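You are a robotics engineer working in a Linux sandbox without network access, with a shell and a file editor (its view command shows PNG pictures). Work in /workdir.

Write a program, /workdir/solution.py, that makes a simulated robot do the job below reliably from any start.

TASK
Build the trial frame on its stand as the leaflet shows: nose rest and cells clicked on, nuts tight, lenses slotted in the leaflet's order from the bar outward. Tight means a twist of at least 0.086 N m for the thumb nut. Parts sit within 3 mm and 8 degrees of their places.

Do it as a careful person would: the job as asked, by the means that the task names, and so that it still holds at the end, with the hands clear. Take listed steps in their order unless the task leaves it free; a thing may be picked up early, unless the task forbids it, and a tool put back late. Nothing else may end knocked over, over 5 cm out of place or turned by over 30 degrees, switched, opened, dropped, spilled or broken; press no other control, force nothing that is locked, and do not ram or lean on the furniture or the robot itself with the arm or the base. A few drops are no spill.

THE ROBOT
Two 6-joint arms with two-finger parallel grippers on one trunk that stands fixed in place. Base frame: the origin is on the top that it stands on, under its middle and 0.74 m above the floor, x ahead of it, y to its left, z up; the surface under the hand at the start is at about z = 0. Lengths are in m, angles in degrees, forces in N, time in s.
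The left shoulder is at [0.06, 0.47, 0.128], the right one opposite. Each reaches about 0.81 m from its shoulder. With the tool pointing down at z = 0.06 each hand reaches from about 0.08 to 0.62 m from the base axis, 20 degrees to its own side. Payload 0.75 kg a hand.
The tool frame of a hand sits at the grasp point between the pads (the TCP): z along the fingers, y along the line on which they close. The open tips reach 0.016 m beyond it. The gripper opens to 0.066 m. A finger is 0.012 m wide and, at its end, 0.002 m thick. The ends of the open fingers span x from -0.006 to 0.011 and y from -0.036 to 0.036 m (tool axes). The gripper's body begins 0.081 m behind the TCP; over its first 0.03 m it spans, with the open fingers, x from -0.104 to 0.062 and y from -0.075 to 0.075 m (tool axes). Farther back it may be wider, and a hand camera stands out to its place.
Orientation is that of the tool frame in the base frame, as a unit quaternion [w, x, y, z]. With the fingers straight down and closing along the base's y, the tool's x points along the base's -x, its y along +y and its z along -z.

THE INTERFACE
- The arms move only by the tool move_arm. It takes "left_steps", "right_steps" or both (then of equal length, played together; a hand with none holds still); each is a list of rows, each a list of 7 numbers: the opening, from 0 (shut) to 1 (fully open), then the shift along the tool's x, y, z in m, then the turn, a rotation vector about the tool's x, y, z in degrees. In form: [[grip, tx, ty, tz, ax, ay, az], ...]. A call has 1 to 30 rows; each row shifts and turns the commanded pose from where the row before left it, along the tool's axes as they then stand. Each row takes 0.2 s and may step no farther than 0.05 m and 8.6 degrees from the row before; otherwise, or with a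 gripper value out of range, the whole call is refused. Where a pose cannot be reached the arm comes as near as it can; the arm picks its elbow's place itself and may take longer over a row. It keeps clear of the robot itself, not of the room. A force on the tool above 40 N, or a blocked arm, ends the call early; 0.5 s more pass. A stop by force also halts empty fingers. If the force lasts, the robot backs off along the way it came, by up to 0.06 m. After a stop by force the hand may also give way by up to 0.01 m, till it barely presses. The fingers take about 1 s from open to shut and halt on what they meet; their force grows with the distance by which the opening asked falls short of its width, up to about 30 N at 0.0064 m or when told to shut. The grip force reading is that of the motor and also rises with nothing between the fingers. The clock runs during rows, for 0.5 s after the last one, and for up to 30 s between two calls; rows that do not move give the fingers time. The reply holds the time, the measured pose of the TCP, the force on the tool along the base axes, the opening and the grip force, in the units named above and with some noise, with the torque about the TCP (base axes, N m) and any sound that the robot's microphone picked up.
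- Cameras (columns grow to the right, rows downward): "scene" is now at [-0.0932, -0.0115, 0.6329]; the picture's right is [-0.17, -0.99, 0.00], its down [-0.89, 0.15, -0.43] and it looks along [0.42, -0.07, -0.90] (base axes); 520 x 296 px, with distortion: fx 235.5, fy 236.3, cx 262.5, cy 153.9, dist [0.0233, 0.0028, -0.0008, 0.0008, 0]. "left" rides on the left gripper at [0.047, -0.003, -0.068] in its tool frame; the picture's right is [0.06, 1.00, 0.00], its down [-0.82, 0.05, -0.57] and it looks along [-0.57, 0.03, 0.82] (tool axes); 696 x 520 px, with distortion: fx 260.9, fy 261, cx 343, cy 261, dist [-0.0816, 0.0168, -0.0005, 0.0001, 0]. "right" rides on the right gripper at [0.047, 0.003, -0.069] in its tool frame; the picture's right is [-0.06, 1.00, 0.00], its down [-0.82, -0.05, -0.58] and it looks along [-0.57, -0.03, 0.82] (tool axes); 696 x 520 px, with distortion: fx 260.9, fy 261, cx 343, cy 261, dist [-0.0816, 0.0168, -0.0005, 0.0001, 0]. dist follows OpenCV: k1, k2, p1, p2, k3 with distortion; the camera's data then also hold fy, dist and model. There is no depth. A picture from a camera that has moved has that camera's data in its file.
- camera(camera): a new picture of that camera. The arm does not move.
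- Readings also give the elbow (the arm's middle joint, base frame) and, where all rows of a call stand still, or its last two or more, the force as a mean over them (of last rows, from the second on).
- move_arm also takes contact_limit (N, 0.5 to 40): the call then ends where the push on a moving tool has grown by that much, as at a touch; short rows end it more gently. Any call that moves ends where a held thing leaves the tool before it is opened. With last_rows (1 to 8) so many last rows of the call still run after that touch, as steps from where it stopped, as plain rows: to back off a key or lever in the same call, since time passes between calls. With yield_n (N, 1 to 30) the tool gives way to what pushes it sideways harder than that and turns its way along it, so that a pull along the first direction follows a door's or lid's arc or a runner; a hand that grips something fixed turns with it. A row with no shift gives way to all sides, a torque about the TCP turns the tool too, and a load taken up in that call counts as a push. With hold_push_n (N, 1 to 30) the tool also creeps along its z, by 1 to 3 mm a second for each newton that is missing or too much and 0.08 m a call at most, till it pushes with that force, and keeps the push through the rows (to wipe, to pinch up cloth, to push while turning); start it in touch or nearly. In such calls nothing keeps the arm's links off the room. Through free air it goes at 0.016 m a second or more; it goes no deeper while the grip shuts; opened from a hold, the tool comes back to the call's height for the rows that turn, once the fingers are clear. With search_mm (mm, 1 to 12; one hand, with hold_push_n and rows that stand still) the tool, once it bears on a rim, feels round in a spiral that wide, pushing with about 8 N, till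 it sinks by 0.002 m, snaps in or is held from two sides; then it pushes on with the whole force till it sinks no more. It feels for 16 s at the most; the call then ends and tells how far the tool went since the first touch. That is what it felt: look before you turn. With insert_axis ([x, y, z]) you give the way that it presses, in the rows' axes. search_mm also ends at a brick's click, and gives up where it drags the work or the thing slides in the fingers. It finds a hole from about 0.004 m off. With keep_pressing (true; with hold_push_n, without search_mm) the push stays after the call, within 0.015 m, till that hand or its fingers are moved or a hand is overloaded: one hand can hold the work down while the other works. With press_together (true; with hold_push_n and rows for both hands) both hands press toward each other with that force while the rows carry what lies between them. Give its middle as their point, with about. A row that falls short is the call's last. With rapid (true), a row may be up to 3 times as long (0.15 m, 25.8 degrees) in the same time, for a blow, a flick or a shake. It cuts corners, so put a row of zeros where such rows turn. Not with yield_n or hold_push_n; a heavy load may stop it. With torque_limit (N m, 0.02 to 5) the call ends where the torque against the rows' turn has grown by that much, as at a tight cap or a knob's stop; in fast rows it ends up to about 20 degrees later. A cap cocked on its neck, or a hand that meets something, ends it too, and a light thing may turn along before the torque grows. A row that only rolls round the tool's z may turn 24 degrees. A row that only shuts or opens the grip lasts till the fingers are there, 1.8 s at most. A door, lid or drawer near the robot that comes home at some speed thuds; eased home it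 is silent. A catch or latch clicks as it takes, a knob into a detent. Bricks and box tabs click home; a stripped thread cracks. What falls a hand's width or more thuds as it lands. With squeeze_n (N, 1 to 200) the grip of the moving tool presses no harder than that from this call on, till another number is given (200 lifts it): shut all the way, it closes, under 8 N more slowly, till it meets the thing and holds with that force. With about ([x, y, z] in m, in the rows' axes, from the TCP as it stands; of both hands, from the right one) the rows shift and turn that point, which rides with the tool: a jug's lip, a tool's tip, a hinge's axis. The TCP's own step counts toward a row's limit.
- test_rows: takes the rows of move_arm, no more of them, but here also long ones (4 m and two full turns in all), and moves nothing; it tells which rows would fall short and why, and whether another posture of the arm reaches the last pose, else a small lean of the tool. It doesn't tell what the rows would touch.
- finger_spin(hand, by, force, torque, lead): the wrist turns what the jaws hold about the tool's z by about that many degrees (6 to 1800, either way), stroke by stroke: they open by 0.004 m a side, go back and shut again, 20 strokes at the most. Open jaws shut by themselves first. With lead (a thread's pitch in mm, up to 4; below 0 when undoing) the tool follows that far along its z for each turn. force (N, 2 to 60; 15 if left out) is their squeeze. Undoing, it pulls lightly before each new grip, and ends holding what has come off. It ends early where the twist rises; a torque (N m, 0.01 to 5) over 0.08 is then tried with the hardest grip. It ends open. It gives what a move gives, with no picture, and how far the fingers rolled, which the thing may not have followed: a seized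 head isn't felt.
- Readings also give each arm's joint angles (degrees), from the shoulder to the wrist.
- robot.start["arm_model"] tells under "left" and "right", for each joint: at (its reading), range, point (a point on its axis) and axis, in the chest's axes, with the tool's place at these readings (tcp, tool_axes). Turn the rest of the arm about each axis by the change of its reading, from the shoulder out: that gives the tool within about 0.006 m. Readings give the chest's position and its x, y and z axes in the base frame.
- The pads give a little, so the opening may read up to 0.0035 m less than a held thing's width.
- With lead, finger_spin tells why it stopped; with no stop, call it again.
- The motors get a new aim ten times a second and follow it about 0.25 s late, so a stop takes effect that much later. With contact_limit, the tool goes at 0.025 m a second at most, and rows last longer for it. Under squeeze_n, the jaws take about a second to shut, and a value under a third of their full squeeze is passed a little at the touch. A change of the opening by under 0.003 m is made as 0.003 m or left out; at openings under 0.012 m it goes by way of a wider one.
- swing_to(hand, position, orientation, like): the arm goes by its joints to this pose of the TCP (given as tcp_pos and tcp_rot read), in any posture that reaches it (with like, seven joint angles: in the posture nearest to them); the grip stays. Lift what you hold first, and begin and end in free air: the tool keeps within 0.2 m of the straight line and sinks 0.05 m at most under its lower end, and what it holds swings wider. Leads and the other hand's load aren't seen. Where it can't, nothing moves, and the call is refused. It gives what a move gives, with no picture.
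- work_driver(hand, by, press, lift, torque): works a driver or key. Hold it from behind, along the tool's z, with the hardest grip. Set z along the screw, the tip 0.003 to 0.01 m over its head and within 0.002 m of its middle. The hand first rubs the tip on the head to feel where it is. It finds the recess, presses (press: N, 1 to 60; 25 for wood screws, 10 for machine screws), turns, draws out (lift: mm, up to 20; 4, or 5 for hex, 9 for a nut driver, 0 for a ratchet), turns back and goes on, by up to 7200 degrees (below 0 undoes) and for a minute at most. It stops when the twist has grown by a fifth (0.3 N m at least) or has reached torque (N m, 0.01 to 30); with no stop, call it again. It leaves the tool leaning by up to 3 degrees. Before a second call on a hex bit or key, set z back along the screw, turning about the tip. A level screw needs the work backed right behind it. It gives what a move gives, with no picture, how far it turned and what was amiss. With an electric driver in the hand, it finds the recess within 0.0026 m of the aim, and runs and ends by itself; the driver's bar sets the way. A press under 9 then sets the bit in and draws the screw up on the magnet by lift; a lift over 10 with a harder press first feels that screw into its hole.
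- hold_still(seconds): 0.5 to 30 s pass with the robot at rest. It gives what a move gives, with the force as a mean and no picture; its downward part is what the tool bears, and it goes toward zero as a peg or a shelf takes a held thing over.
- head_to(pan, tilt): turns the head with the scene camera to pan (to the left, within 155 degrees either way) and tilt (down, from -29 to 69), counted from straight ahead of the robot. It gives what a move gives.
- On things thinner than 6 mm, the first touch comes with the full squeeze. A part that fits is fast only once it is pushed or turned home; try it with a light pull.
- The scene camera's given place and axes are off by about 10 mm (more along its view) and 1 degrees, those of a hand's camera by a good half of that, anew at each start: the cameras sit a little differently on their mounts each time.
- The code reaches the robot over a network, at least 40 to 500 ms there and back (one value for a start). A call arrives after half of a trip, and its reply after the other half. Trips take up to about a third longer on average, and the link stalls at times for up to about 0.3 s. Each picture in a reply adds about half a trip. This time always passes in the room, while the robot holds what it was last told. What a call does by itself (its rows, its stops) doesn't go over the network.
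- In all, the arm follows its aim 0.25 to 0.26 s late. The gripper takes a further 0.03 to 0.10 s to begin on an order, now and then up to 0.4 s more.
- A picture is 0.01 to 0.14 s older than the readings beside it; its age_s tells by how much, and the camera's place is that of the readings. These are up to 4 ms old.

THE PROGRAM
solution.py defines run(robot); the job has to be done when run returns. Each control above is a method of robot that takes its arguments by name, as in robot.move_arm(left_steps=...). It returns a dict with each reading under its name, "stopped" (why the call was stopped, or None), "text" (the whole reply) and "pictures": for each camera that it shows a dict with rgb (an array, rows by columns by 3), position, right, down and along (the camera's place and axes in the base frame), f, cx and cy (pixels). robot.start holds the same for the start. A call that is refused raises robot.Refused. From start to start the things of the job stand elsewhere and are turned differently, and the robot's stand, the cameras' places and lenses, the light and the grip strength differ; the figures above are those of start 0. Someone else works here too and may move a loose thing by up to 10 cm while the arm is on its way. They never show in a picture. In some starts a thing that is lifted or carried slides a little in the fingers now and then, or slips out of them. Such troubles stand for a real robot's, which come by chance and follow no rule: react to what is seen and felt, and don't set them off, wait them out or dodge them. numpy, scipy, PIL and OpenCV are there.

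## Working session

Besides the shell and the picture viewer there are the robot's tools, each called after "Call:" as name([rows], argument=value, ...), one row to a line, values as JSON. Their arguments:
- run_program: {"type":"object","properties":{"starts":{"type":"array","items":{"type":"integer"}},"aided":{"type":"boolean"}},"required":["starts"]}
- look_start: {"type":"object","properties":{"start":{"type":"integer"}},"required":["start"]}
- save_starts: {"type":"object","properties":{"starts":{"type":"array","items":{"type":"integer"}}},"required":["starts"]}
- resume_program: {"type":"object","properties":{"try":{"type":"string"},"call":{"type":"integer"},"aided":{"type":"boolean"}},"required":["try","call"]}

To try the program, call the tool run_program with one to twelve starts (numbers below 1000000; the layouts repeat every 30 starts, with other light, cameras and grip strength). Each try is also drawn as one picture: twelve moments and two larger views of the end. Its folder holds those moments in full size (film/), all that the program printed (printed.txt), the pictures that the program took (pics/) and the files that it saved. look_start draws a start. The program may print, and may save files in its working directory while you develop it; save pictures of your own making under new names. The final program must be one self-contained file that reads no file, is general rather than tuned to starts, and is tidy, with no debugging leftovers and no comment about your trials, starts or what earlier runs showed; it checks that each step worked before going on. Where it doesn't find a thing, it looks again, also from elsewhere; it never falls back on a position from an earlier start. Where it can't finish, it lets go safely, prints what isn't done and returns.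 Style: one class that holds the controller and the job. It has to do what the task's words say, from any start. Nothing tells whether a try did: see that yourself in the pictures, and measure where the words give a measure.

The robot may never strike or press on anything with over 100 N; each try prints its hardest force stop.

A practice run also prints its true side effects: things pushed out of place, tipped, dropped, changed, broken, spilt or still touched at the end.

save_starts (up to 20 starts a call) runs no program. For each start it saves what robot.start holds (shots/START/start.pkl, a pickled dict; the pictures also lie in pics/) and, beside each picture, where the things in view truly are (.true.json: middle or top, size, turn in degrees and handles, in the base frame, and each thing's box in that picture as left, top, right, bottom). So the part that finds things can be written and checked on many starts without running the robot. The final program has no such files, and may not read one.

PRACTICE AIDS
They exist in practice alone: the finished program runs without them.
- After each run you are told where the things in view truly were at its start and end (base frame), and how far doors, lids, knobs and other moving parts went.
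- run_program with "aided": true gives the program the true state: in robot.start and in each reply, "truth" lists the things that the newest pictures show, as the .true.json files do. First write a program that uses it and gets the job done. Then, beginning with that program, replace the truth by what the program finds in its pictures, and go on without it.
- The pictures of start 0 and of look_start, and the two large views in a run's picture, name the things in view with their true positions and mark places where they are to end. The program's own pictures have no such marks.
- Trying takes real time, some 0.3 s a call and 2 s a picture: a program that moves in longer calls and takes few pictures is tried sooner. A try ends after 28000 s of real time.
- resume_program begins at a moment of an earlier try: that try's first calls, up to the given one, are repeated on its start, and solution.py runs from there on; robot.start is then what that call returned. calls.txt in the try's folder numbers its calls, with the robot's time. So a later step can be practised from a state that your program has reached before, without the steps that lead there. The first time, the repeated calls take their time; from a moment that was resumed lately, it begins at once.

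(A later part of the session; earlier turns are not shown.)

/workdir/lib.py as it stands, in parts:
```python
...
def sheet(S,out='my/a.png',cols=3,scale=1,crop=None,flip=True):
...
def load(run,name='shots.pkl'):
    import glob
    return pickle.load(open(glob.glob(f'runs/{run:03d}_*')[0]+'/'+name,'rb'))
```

Call:
run_program(starts=[76])

```text
start 76: the program ran to its end; ended at 107 s after 92 calls; force stops 0; side effects: none; picture: runs/008_start76/film.png
truly, at the start (base frame, m): trial frame stand middle [0.291, 0.031, 0.041], turned 91.0 degrees; bridge bar middle [0.401, -0.195, 0.032], turned -85.0 degrees; side arm middle [0.338, 0.341, 0.033], turned -92.0 degrees; side arm middle [0.337, 0.303, 0.033], turned -92.0 degrees; minus sphere lens middle [0.331, -0.199, 0.038], turned -85.0 degrees; plus sphere lens middle [0.266, -0.142, 0.038], turned -85.0 degrees; minus cylinder lens middle [0.276, -0.265, 0.038], turned -85.0 degrees; plus cylinder lens middle [0.325, -0.137, 0.038], turned -85.0 degrees; filter lens middle [0.271, -0.204, 0.038], turned -85.0 degrees; prism lens middle [0.336, -0.26, 0.038], turned -85.0 degrees; nose rest middle [0.267, 0.197, 0.04], turned -92.0 degrees; lens cell middle [0.401, 0.203, 0.042], turned -92.0 degrees; thumb nut middle [0.298, 0.27, 0.014], turned -52.0 degrees; lens cell middle [0.335, 0.206, 0.042], turned -92.0 degrees; thumb nut middle [0.37, 0.27, 0.014], turned 1.0 degrees; trial lens board middle [0.339, -0.2, 0.012], turned -85.0 degrees
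truly, at the end (base frame, m): trial frame stand middle [0.291, 0.031, 0.041], turned 91.0 degrees; bridge bar middle [0.401, -0.195, 0.032], turned -85.0 degrees; side arm middle [0.338, 0.341, 0.033], turned -92.0 degrees; side arm middle [0.337, 0.303, 0.033], turned -92.0 degrees; minus sphere lens middle [0.331, -0.199, 0.038], turned -85.0 degrees; plus sphere lens middle [0.266, -0.142, 0.038], turned -85.0 degrees; minus cylinder lens middle [0.276, -0.265, 0.038], turned -85.0 degrees; plus cylinder lens middle [0.325, -0.137, 0.038], turned -85.0 degrees; filter lens middle [0.271, -0.204, 0.038], turned -85.0 degrees; prism lens middle [0.336, -0.26, 0.038], turned -85.0 degrees; nose rest middle [0.267, 0.197, 0.04], turned -92.0 degrees; lens cell middle [0.401, 0.203, 0.042], turned -92.0 degrees; thumb nut middle [0.298, 0.27, 0.014], turned -52.0 degrees; lens cell middle [0.335, 0.206, 0.042], turned -92.0 degrees; thumb nut middle [0.37, 0.27, 0.014], turned 1.0 degrees; frame parts board middle [0.336, 0.261, 0.035], turned -92.0 degrees
 [ 1.3  0.5 -0.2] [60.4, 27.4, 0.0, 68.4, -0.2, 85.6, 10.2] [4.1, -6.9, 0.6] 86.0
step cmd [0. 0. 6.] at [ 0.  -1.2 -2.7] [ 1.2  0.4 -0.1] [60.4, 27.4, 0.0, 68.4, -0.2, 85.5, 10.2] [2.4, -6.3, 1.0] 87.1
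step cmd [0.  0.  4.5] at [ 0.7 -1.8 -2.8] [ 0.9  0.3 -0.2] [60.4, 27.3, 0.0, 68.5, -0.2, 85.2, 10.2] [3.7, -6.4, 2.0] 88.3
step cmd [0. 0. 3.] at [ 0.3 -1.1 -4.9] [ 1.   0.3 -0.1] [60.4, 27.3, 0.0, 68.9, -0.2, 84.9, 10.2] [3.7, -6.9, 1.7] 89.3
step cmd [0.  0.  1.5] at [ 0.2 -1.  -5.7] [ 1.   0.3 -0.1] [60.4, 27.3, 0.0, 69.1, -0.2, 84.7, 10.2] [3.7, -6.3, 0.8] 90.4
step cmd [0. 0. 0.] at [ 0.5 -1.4 -6.3] [ 0.9  0.3 -0.2] [60.4, 27.3, 0.0, 69.3, -0.2, 84.4, 10.2] [3.2, -6.9, 1.1] 91.5
step cmd [ 0.   0.  -1.5] at [ 0.5 -1.1 -7.4] [ 0.9  0.2 -0.2] [60.4, 27.2, 0.0, 69.5, -0.2, 84.2, 10.2] [2.3, -5.6, 1.0] 92.6
step cmd [ 0.  0. -3.] at [ 0.4 -1.2 -8.4] [ 0.9  0.2 -0.2] [60.4, 27.2, 0.0, 69.8, -0.2, 83.9, 10.2] [2.7, -6.1, 1.8] 93.7
step cmd [ 0.   0.  -4.5] at [  0.2  -1.  -10.7] [ 0.7  0.2 -0.1] [60.4, 27.2, 0.0, 70.2, -0.2, 83.5, 10.2] [2.9, -5.4, 1.3] 94.7
step cmd [ 0.  0. -6.] at [  0.3  -1.1 -10.8] [ 0.7  0.2 -0.1] [60.3, 27.2, 0.0, 70.2, -0.2, 83.4, 10.2] [2.5, -3.8, 0.3] 95.8
step cmd [ 0.   0.  -7.5] at [  0.4  -0.5 -12.7] [ 0.7  0.2 -0.1] [60.3, 27.2, 0.0, 70.6, -0.2, 83.0, 10.2] [2.3, -5.5, 1.4] 96.9
step cmd [ 0.  0. -9.] at [  0.6  -0.8 -13. ] [ 0.7  0.2 -0.1] [60.3, 27.2, 0.0, 70.7, -0.2, 82.8, 10.2] [3.0, -6.6, 2.9] 98.0
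step cmd [  0.    0.  -10.5] at [  0.7  -1.2 -13.3] [ 0.6  0.1 -0.1] [60.3, 27.1, 0.0, 70.8, -0.2, 82.7, 10.2] [2.8, -4.5, 1.7] 99.1
step cmd [ 0.  0. -9.] at [  0.2  -0.7 -14.1] [ 0.7  0.2 -0.1] [60.3, 27.1, 0.0, 71.0, -0.2, 82.6, 10.2] [3.2, -3.6, 0.7] 100.3
step cmd [ 0.   0.  -7.5] at [  0.2  -0.7 -14.1] [ 0.7  0.2 -0.1] [60.3, 27.1, 0.0, 71.0, -0.2, 82.6, 10.2] [1.2, -2.1, -0.3] 101.4
step cmd [ 0.  0. -6.] at [  0.1   0.3 -14. ] [ 0.9  0.3 -0.1] [60.3, 27.1, 0.0, 71.0, -0.2, 82.9, 10.2] [-1.2, 2.2, -1.7] 102.5
step cmd [ 0.   0.  -4.5] at [ -0.2   0.8 -13.5] [ 1.   0.3 -0.1] [60.3, 27.1, 0.0, 70.9, -0.2, 83.1, 10.2] [-1.1, 2.9, -2.3] 103.6
step cmd [ 0.  0. -3.] at [ -0.6   1.1 -12.9] [ 1.1  0.4 -0.2] [60.3, 27.1, 0.0, 70.8, -0.2, 83.3, 10.2] [-1.3, 2.0, -2.3] 104.8
step cmd [ 0.   0.  -1.5] at [ -0.5   1.1 -11.5] [ 1.1  0.4 -0.2] [60.3, 27.1, 0.0, 70.6, -0.2, 83.6, 10.2] [-1.9, 2.4, -3.5] 105.8
step cmd [0. 0. 0.] at [ -0.7   1.1 -10.7] [ 1.2  0.4 -0.2] [60.3, 27.0, 0.0, 70.5, -0.2, 83.8, 10.2] [-0.4, 2.3, -3.3] 107.0
```

```bash
cd /workdir; cut -c1-170 runs/008_start76/printed.txt | sed 's/  */ /g' | awk 'NR<=10 || NR%2==0' | head -48
```

```text
right go [ 0.25 -0.35 0.25] err [ 2.1 2.4 -0.9] [ 0.3 0. -0.1] None t 2.5
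left go [0.3 0.1 0.2] err [-1.4 3.1 2.2] [ 0. -0.3 0.5] None t 5.1
left go [0.3 0.05 0.14] err [-0.1 4.1 2.7] [ 0.3 0. -0.1] None t 6.5
hold cmd [0. 0. 0.] at [0.6 2.5 2.1] [ 0.2 -0.1 -0.1] [60.1, 25.7, 0.0, 70.2, -0.2, 84.3, 10.0] [-2.1, 3.3, -0.1] 8.5
hold cmd [0. 0. 0.] at [0.6 2.2 2.1] [ 0.2 -0.2 -0.2] [60.2, 25.7, 0.0, 70.1, -0.2, 84.3, 10.0] [-0.5, 3.4, -0.1] 10.3
hold cmd [0. 0. 0.] at [0.4 2.1 1.9] [ 0.2 -0.2 -0.2] [60.2, 25.8, 0.0, 70.1, -0.2, 84.2, 10.0] [-1.7, 3.0, 0.1] 12.2
zero cmd [0. 0. 0.] at [0.4 2. 1.9] [ 0.2 -0.2 -0.2] [60.2, 25.8, 0.0, 70.1, -0.2, 84.2, 10.0] [-1.5, 2.7, -0.7] 13.4
zero cmd [0. 0. 0.] at [0.4 1.9 1.8] [ 0.2 -0.2 -0.2] [60.2, 25.8, 0.0, 70.1, -0.2, 84.2, 10.0] [-0.9, 3.0, -0.1] 14.5
step cmd [1.5 0. 0. ] at [0.8 1.4 2.4] [ 0. -0.3 -0.2] [60.2, 25.8, 0.0, 69.9, -0.2, 84.2, 10.0] [-3.5, 7.6, -1.9] 15.6
step cmd [3. 0. 0.] at [1.7 0.2 2.7] [ 0. -0.3 -0.2] [60.2, 26.1, 0.0, 69.5, -0.2, 84.3, 10.0] [-4.1, 6.4, -2.5] 16.7
step cmd [6. 0. 0.] at [4.1 0. 2. ] [ 0. -0.3 -0.1] [59.9, 26.4, 0.0, 69.1, -0.2, 84.4, 9.8] [-4.6, 7.1, -1.5] 18.8
step cmd [9. 0. 0.] at [7.4 0.3 2.2] [ 0. -0.3 -0.1] [59.6, 26.7, 0.0, 68.5, -0.2, 84.7, 9.4] [-4.5, 7.6, -2.6] 21.0
step cmd [9. 0. 0.] at [ 9.4 -0.6 2.8] [-0.1 -0.3 -0.1] [59.4, 27.0, 0.0, 67.9, -0.2, 84.9, 9.3] [-1.6, 2.7, -0.3] 23.2
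step cmd [6. 0. 0.] at [ 8.3 -0.6 1.7] [ 0. -0.3 -0.1] [59.5, 27.1, 0.0, 68.0, -0.2, 84.9, 9.4] [1.5, -1.7, 2.2] 25.4
step cmd [3. 0. 0.] at [ 5.8 0.2 -2.3] [ 0.4 0.1 -0.1] [59.8, 27.1, 0.0, 68.8, -0.2, 84.6, 9.6] [3.6, -4.5, 1.2] 27.8
step cmd [0. 0. 0.] at [ 2. 0. -5.5] [ 0.8 0.3 -0.1] [60.1, 27.1, 0.0, 69.4, -0.2, 84.4, 10.0] [4.8, -5.6, 2.3] 29.9
step cmd [-3. 0. 0.] at [-1.2 -0.6 -7.8] [ 1. 0.3 -0.1] [60.5, 27.0, 0.0, 69.9, -0.2, 84.1, 10.3] [4.0, -6.2, 0.6] 32.1
step cmd [-6. 0. 0.] at [ -3.5 0. -10.1] [ 1.3 0.5 -0.2] [60.7, 27.0, 0.0, 70.5, -0.2, 83.9, 10.5] [4.4, -6.8, 1.0] 34.3
step cmd [-9. 0. 0.] at [ -6.7 0. -11.7] [ 1.3 0.7 -0.2] [61.0, 26.8, 0.0, 71.0, -0.2, 83.7, 10.9] [4.1, -8.1, 0.3] 36.5
step cmd [-9. 0. 0.] at [ -8.8 -0.4 -11.7] [ 1.3 0.7 -0.2] [61.2, 26.7, 0.0, 71.3, -0.2, 83.5, 11.1] [2.2, -2.8, -0.3] 38.7
step cmd [-6. 0. 0.] at [ -7.9 0. -11.5] [ 1.3 0.5 -0.2] [61.2, 26.6, 0.0, 71.3, -0.2, 83.5, 11.0] [0.5, -0.9, -2.0] 40.8
step cmd [-3. 0. 0.] at [-4.4 0.3 -8.2] [ 1. 0.3 -0.2] [60.8, 26.5, 0.0, 70.8, -0.2, 83.7, 10.6] [-3.6, 3.2, -2.9] 43.0
step cmd [0. 0. 0.] at [-1.5 0.4 -4.9] [ 0.7 0.2 -0.2] [60.5, 26.5, 0.0, 70.2, -0.2, 84.0, 10.3] [-2.8, 4.6, -3.1] 45.1
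step cmd [0. 1.5 0. ] at [-1.1 0.5 -4.7] [ 0.7 0.2 -0.2] [60.4, 26.5, 0.0, 70.1, -0.2, 84.1, 10.2] [2.3, -2.6, 0.4] 46.2
step cmd [0. 4.5 0. ] at [-0.7 3. -8.2] [ 1. 0.3 -0.2] [60.2, 26.5, 0.0, 70.9, -0.2, 83.8, 10.0] [3.9, -7.8, 0.5] 48.4
step cmd [0. 7.5 0. ] at [ 0.1 5.9 -11.5] [ 1.3 0.7 -0.1] [60.0, 26.4, 0.0, 71.7, -0.2, 83.4, 9.8] [4.1, -8.4, 1.1] 50.5
step cmd [ 0. 10.5 0. ] at [ -0.2 8.8 -11.1] [ 1.3 0.7 -0.1] [59.8, 25.9, 0.0, 72.5, -0.2, 83.2, 9.6] [4.5, -8.1, 0.7] 52.7
step cmd [0. 7.5 0. ] at [ 0.2 9. -10.6] [ 1.3 0.5 -0.1] [59.8, 25.8, 0.0, 72.5, -0.2, 83.1, 9.6] [-0.6, 2.2, -2.7] 55.0
step cmd [0. 4.5 0. ] at [ 1.2 5.7 -4.4] [ 0.6 0.2 -0.1] [59.9, 25.7, 0.0, 71.4, -0.2, 83.5, 9.7] [-2.7, 3.7, -2.2] 57.1
step cmd [0. 1.5 0. ] at [ 1.6 3.6 -1. ] [ 0.2 -0.1 -0.1] [60.0, 25.7, 0.0, 70.7, -0.2, 83.8, 9.8] [-2.5, 6.2, -2.3] 59.4
step cmd [ 0. -1.5 0. ] at [1. 0.1 2.5] [-0.1 -0.2 -0.1] [60.2, 26.0, 0.0, 69.7, -0.2, 84.2, 10.1] [-3.5, 7.2, -2.4] 61.5
step cmd [ 0. -4.5 0. ] at [ 1.3 -2.4 2.5] [-0.1 -0.2 -0.1] [60.3, 26.5, 0.0, 68.8, -0.2, 84.6, 10.2] [-4.3, 7.4, -2.3] 63.8
step cmd [ 0. -7.5 0. ] at [ 0.6 -5.6 3. ] [-0.1 -0.3 -0.1] [60.6, 27.0, 0.0, 67.8, -0.2, 84.9, 10.4] [-3.8, 7.4, -2.7] 66.0
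step cmd [ 0. -10.5 0. ] at [ 0.7 -8.9 2.4] [-0.1 -0.2 -0.1] [60.8, 27.7, 0.0, 66.9, -0.2, 85.3, 10.6] [-4.1, 6.6, -1.5] 68.1
step cmd [ 0. -7.5 0. ] at [ 0.5 -8.8 1.3] [-0. -0.1 -0.2] [60.8, 27.7, 0.0, 67.0, -0.2, 85.2, 10.6] [1.4, -2.0, 2.2] 70.4
step cmd [ 0. -4.5 0. ] at [-0.7 -6.5 -3.6] [ 0.6 0.1 -0.2] [60.8, 27.7, 0.0, 67.9, -0.2, 84.9, 10.6] [2.6, -5.5, 2.1] 72.6
step cmd [ 0. -1.5 0. ] at [-0.9 -3.8 -7.6] [ 1. 0.3 -0.2] [60.6, 27.7, 0.0, 68.8, -0.2, 84.6, 10.4] [3.3, -6.6, 1.4] 74.8

step cmd [0. 0. 3.] at [-0.4 -1.2 -9.7] [ 1.3 0.5 -0.2] [60.4, 27.6, 0.0, 69.3, -0.2, 84.5, 10.2] [2.0, -3.5, -1.4] 78.0
step cmd [0. 0. 6.] at [-0.6 -0.2 -8. ] [ 1.6 0.7 -0.1] [60.4, 27.5, 0.0, 69.1, -0.2, 85.0, 10.2] [-0.4, 0.7, -3.5] 80.2
step cmd [0. 0. 9.] at [-0.4 -0.4 -5. ] [ 1.5 0.6 -0.1] [60.4, 27.5, 0.0, 68.6, -0.2, 85.5, 10.2] [-0.1, -1.0, -2.1] 82.6
step cmd [0. 0. 9.] at [-0.6 -0.2 -3.1] [ 1.6 0.7 -0.1] [60.4, 27.4, 0.0, 68.4, -0.2, 85.9, 10.2] [2.2, -1.5, -0.7] 84.9
step cmd [0. 0. 6.] at [ 0. -1.2 -2.7] [ 1.2 0.4 -0.1] [60.4, 27.4, 0.0, 68.4, -0.2, 85.5, 10.2] [2.4, -6.3, 1.0] 87.1
step cmd [0. 0. 3.] at [ 0.3 -1.1 -4.9] [ 1. 0.3 -0.1] [60.4, 27.3, 0.0, 68.9, -0.2, 84.9, 10.2] [3.7, -6.9, 1.7] 89.3
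step cmd [0. 0. 0.] at [ 0.5 -1.4 -6.3] [ 0.9 0.3 -0.2] [60.4, 27.3, 0.0, 69.3, -0.2, 84.4, 10.2] [3.2, -6.9, 1.1] 91.5
step cmd [ 0. 0. -3.] at [ 0.4 -1.2 -8.4] [ 0.9 0.2 -0.2] [60.4, 27.2, 0.0, 69.8, -0.2, 83.9, 10.2] [2.7, -6.1, 1.8] 93.7
step cmd [ 0. 0. -6.] at [ 0.3 -1.1 -10.8] [ 0.7 0.2 -0.1] [60.3, 27.2, 0.0, 70.2, -0.2, 83.4, 10.2] [2.5, -3.8, 0.3] 95.8
step cmd [ 0. 0. -9.] at [ 0.6 -0.8 -13. ] [ 0.7 0.2 -0.1] [60.3, 27.2, 0.0, 70.7, -0.2, 82.8, 10.2] [3.0, -6.6, 2.9] 98.0
```

```bash
cd /workdir
python3 -c "
from lib import *
S=load(7)
sheet([S[i] for i in [31,33,35,37]],crop=(100,20,600,400),cols=2,scale=1.8)
"; which gcc cc g++ clang; pip list 2>/dev/null | head -30; python3 -c "import numba" ; python3 -c "import matplotlib"; python3 -V
```

```text
Python 3.13.15which: no gcc in (/usr/local/sbin:/usr/local/bin:/usr/sbin:/usr/bin:/sbin:/bin)
which: no cc in (/usr/local/sbin:/usr/local/bin:/usr/sbin:/usr/bin:/sbin:/bin)
which: no g++ in (/usr/local/sbin:/usr/local/bin:/usr/sbin:/usr/bin:/sbin:/bin)
which: no clang in (/usr/local/sbin:/usr/local/bin:/usr/sbin:/usr/bin:/sbin:/bin)
Traceback (most recent call last):
  File "<string>", line 1, in <module>
    import numba
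ModuleNotFoundError: No module named 'numba'
Traceback (most recent call last):
  File "<string>", line 1, in <module>
    import matplotlib
ModuleNotFoundError: No module named 'matplotlib'
```

View /workdir/my/a.png

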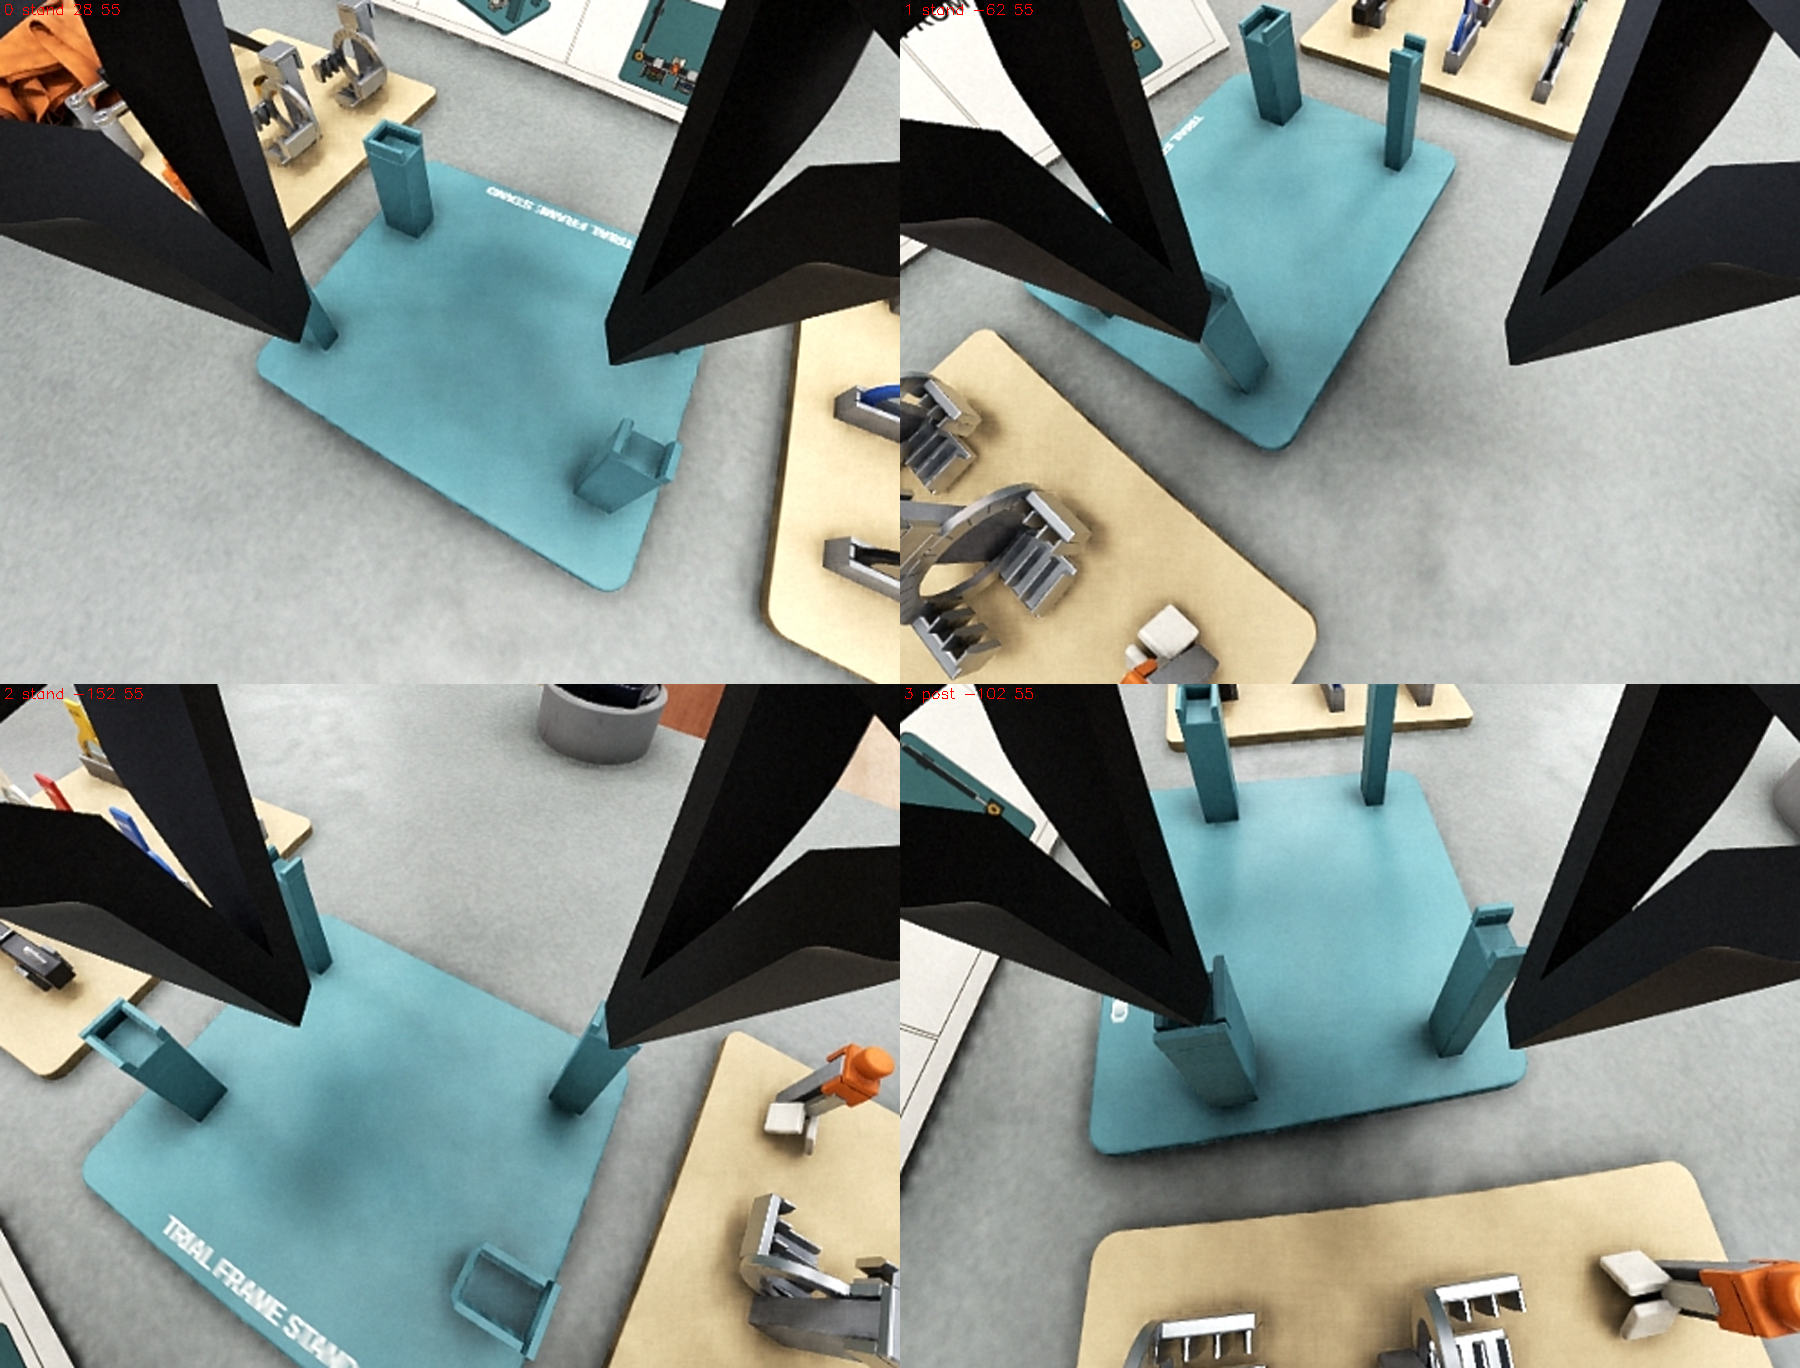

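```bash
mkdir -p /workdir/src; cd /workdir; cat > src/a_geom.py <<'E'
import itertools
import math

import cv2
import numpy as np
from scipy.optimize import least_squares
from scipy.spatial import ConvexHull
from scipy.spatial.transform import Rotation

# ---------------------------------------------------------------------------
# Rigid motions. Lengths are in millimetres and angles in degrees throughout.
# ---------------------------------------------------------------------------

EX, EY, EZ = np.eye(3)
RAD = math.pi / 180


def unit(v):
    v = np.asarray(v, float)
    return v / np.maximum(np.linalg.norm(v, axis=-1, keepdims=True), 1e-12)


def rot(v):
    """Rotation matrix of a rotation vector."""
    return cv2.Rodrigues(np.asarray(v, float) * RAD)[0]


def rotvec(matrix):
    return Rotation.from_matrix(matrix[:3, :3]).as_rotvec(degrees=True)


def pose(p=(0, 0, 0), turn=(0, 0, 0)):
    """4 x 4 pose from a position and a rotation vector or matrix."""
    out = np.eye(4)
    out[:3, :3] = rot(turn) if np.ndim(turn) == 1 else turn
    out[:3, 3] = p
    return out


def inv(a):
    return pose(-a[:3, :3].T @ a[:3, 3], a[:3, :3].T)


def carry(a, points):
    return np.asarray(points, float) @ a[:3, :3].T + a[:3, 3]


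def twist(a):
    """Shift and rotation vector of a pose, as six numbers."""
    return np.r_[a[:3, 3], rotvec(a)]


def nudge(a, step):
    """A pose shifted and turned about its own origin, along the outer axes."""
    return pose(a[:3, 3] + step[:3], rot(step[3:]) @ a[:3, :3])


def gap(a, b):
    """The step that nudges pose b onto pose a."""
    return np.r_[a[:3, 3] - b[:3, 3], rotvec(a[:3, :3] @ b[:3, :3].T)]


def lifted(a, dz):
    return pose((0, 0, dz)) @ a


def yaw_of(a):
    return math.degrees(math.atan2(a[1, 0], a[0, 0]))


def angle_between(a, b):
    return math.degrees(math.acos(np.clip(unit(a) @ unit(b), -1, 1)))


def wrap(angle):
    return (angle + 180) % 360 - 180


# ---------------------------------------------------------------------------
# Shapes: unions of convex solids, with sample points along their edges.
# ---------------------------------------------------------------------------

def box(x, y, z):
    return np.array(list(itertools.product(x, y, z)), float)


def prism(outline, span, axis=2):
    """Convex outline drawn out along an axis; the outline keeps the other axes' order."""
    return np.vstack([np.insert(np.asarray(outline, float), axis, s, axis=1) for s in span])


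def circle(radius, centre=(0, 0), count=24):
    a = np.arange(count) * 2 * math.pi / count
    return np.c_[np.cos(a), np.sin(a)] * radius + centre


def ring(inner, outer, span, axis=2, centre=(0, 0), count=24):
    a, b = circle(inner, centre, count), circle(outer, centre, count)
    return [prism([a[i - 1], a[i], b[i], b[i - 1]], span, axis) for i in range(count)]


def plate(half_x, half_y, radius, height):
    corners = box((radius - half_x, half_x - radius), (radius - half_y, half_y - radius), (0,))
    return prism(np.vstack([circle(radius, c[:2], 16) for c in corners]), (0, height))


def mirrored(solids, axis=0):
    flip = np.ones(3)
    flip[axis] = -1
    return list(solids) + [s * flip for s in solids]


class Shape:
    """A rigid thing made of convex solids, given as {material: [corner points, ...]}."""

    def __init__(self, parts, spacing=0.8):
        self.solids = [s for group in parts.values() for s in group]
        materials = [m for m, group in parts.items() for _ in group]
        hulls = [ConvexHull(s) for s in self.solids]
        faces = [np.unique(h.equations.round(6) + 0.0, axis=0) for h in hulls]
        self.planes = np.zeros((len(faces), max(map(len, faces)), 4))
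        self.planes[:, :, 3] = -1e6
        for k, f in enumerate(faces):
            self.planes[k, :len(f)] = f
        self.low = np.array([s.min(0) for s in self.solids])
        self.high = np.array([s.max(0) for s in self.solids])
        self.corners = np.vstack(self.solids)
        self.hull = self.corners[ConvexHull(self.corners).vertices]
        self.middle = (self.low.min(0) + self.high.max(0)) / 2
        self.radius = np.linalg.norm(self.hull - self.middle, axis=1).max()
        self.spacing = spacing
        self._sample_edges(hulls, materials)

    def _sample_edges(self, hulls, materials):
        rows, first = [], 0
        for hull, material in zip(hulls, materials):
            centre = hull.points.mean(0)
            for f, (corners, others) in enumerate(zip(hull.simplices, hull.neighbors)):
                for k, g in enumerate(others):
                    n1, n2 = hull.equations[f, :3], hull.equations[g, :3]
                    if g < f or n1 @ n2 > 0.9999:
                        continue
                    i, j = np.delete(corners, k)
                    length = np.linalg.norm(hull.points[j] - hull.points[i])
                    count = max(1, round(length / self.spacing))
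                    rows += [(first + i, first + j, (s + 0.5) / count, length / count,
                              *n1, *n2, *centre, MATERIALS.index(material)) for s in range(count)]
            first += len(hull.points)
        rows = np.array(rows)
        a, b = self.corners[rows[:, 0].astype(int)], self.corners[rows[:, 1].astype(int)]
        point, tangent = a + (b - a) * rows[:, 2:3], unit(b - a)
        n1, n2 = rows[:, 4:7], rows[:, 7:10]
        # Directions that lead away from the edge along each of its two faces.
        t1 = -unit(n2 - n1 * np.sum(n1 * n2, 1, keepdims=True))
        t2 = -unit(n1 - n2 * np.sum(n1 * n2, 1, keepdims=True))
        open1 = ~self.contains(point + 0.03 * n1 + 0.15 * t1)
        open2 = ~self.contains(point + 0.03 * n2 + 0.15 * t2)
        crease = self.contains(point + 0.1 * (n1 + n2)) & (open1 ^ open2)
        keep = (open1 & open2) | crease
        n1 = np.where((crease & open2)[:, None], n2, n1)
        n2 = np.where(crease[:, None], n1, n2)
        self.source = rows[keep, :3]
        self.point, self.tangent, self.n1, self.n2 = point[keep], tangent[keep], n1[keep], n2[keep]
        self.inward = unit(t1 + t2)[keep]
        self.length = rows[keep, 3]
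        self.smooth = (~crease & (np.sum(n1 * n2, 1) > 0.9))[keep]
        self.material = rows[keep, 13].astype(int)
        self.rank = np.arange(keep.sum()) * 0.6180339887 % 1

    def depth(self, points, reach=0.0):
        """How far each point is inside the shape (negative outside, down to -reach)."""
        out = np.full(len(points), -reach - 1e-6)
        near = np.flatnonzero(np.all((points > self.low.min(0) - reach)
                                     & (points < self.high.max(0) + reach), 1))
        p = points[near, None]
        i, k = np.nonzero(np.all((p > self.low - reach) & (p < self.high + reach), 2))
        planes = self.planes[k]
        inside = -(np.einsum('nfk,nk->nf', planes[:, :, :3], points[near[i]]) + planes[:, :, 3]).max(1)
        np.maximum.at(out, near[i], inside)
        return out

    def contains(self, points):
        return self.depth(points) > 0

    def hides(self, eye, points, slack=0.3):
        """Which of the points the shape hides from the eye."""
        hidden = np.zeros(len(points), bool)
        ray = points - eye
        far = np.linalg.norm(ray, axis=1)
        ray /= far[:, None]
        centre = (self.low + self.high) / 2 - eye
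        radius = np.linalg.norm(self.high - self.low, axis=1) / 2
        along = ray @ centre.T
        i, k = np.nonzero((np.sum(centre ** 2, 1) - along ** 2 < radius ** 2)
                          & (along - radius < far[:, None]))
        planes = self.planes[k]
        slope = np.einsum('nfk,nk->nf', planes[:, :, :3], ray[i])
        slope[np.abs(slope) < 1e-9] = 1e-9
        cross = -(self.planes @ np.r_[eye, 1] + 0.05)[k] / slope
        enter = np.where(slope < 0, cross, 0).max(1)
        leave = np.where(slope > 0, cross, np.inf).min(1)
        hidden[i[(enter < leave) & (enter < far[i] - slack)]] = True
        return hidden


MATERIALS = ['steel', 'teal', 'wood', 'dark', 'orange', 'brass', 'pale',
             'red', 'blue', 'yellow', 'green', 'white', 'black']
E
cat > t1.py <<'E'
from lib import *
S=load(7)
d=pickle.load(open('shots/76/start.pkl','rb'))
# colour statistics: look at chroma scatter for a few cameras
ims=[]
for s in [0,1,2,8,15,16,22,27]:
    im=pickle.load(open(f'shots/{s}/start.pkl','rb'))['pictures']
    for c in('left','right'):
        a=cv2.GaussianBlur(im[c]['rgb'].astype(np.float32),(0,0),1)[:230]
        l=np.log(a+8); u=l[...,0]-l[...,2]; v=l[...,1]-(l[...,0]+l[...,2])/2
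        m=(a.mean(2)>50)&(abs(u)<0.25)&(abs(v)<0.15)
        u0,v0=np.median(u[m]),np.median(v[m]); print(s,c,round(u0,2),round(v0,2),np.median(a.mean(2)[m]))
        H=np.histogram2d(-(v-v0).ravel(),(u-u0).ravel(),bins=(120,240),range=((-1,1),(-2,2)))[0]
        H=np.clip(np.log1p(H)*40,0,255).astype(np.uint8); H=cv2.cvtColor(H,cv2.COLOR_GRAY2BGR)
        H[60,::2]=(0,0,255);H[::2,120]=(0,0,255);H[::4,180]=(0,255,0);H[::4,60]=(0,255,0);H[30,::4]=(0,255,0);H[90,::4]=(0,255,0)
        ims.append(H)
sheet(ims,cols=4,flip=False,scale=1.5)
E
python3 t1.py
```

```text
0 left -0.02 0.04 149.36804
0 right -0.0 0.02 161.12823
1 left 0.05 0.02 105.17979
1 right 0.01 0.03 123.27265
2 left -0.1 0.05 149.02458
2 right -0.0 0.04 174.17706
8 left 0.13 0.07 150.44699
8 right -0.15 0.03 120.84214
15 left 0.03 0.06 125.66487
15 right 0.02 0.05 138.0722
16 left -0.11 0.02 104.96887
16 right -0.12 0.03 117.36148
22 left 0.05 0.05 160.29561
22 right 0.09 0.05 154.94952
27 left 0.09 0.04 122.02159
27 right 0.01 0.06 125.62136
```

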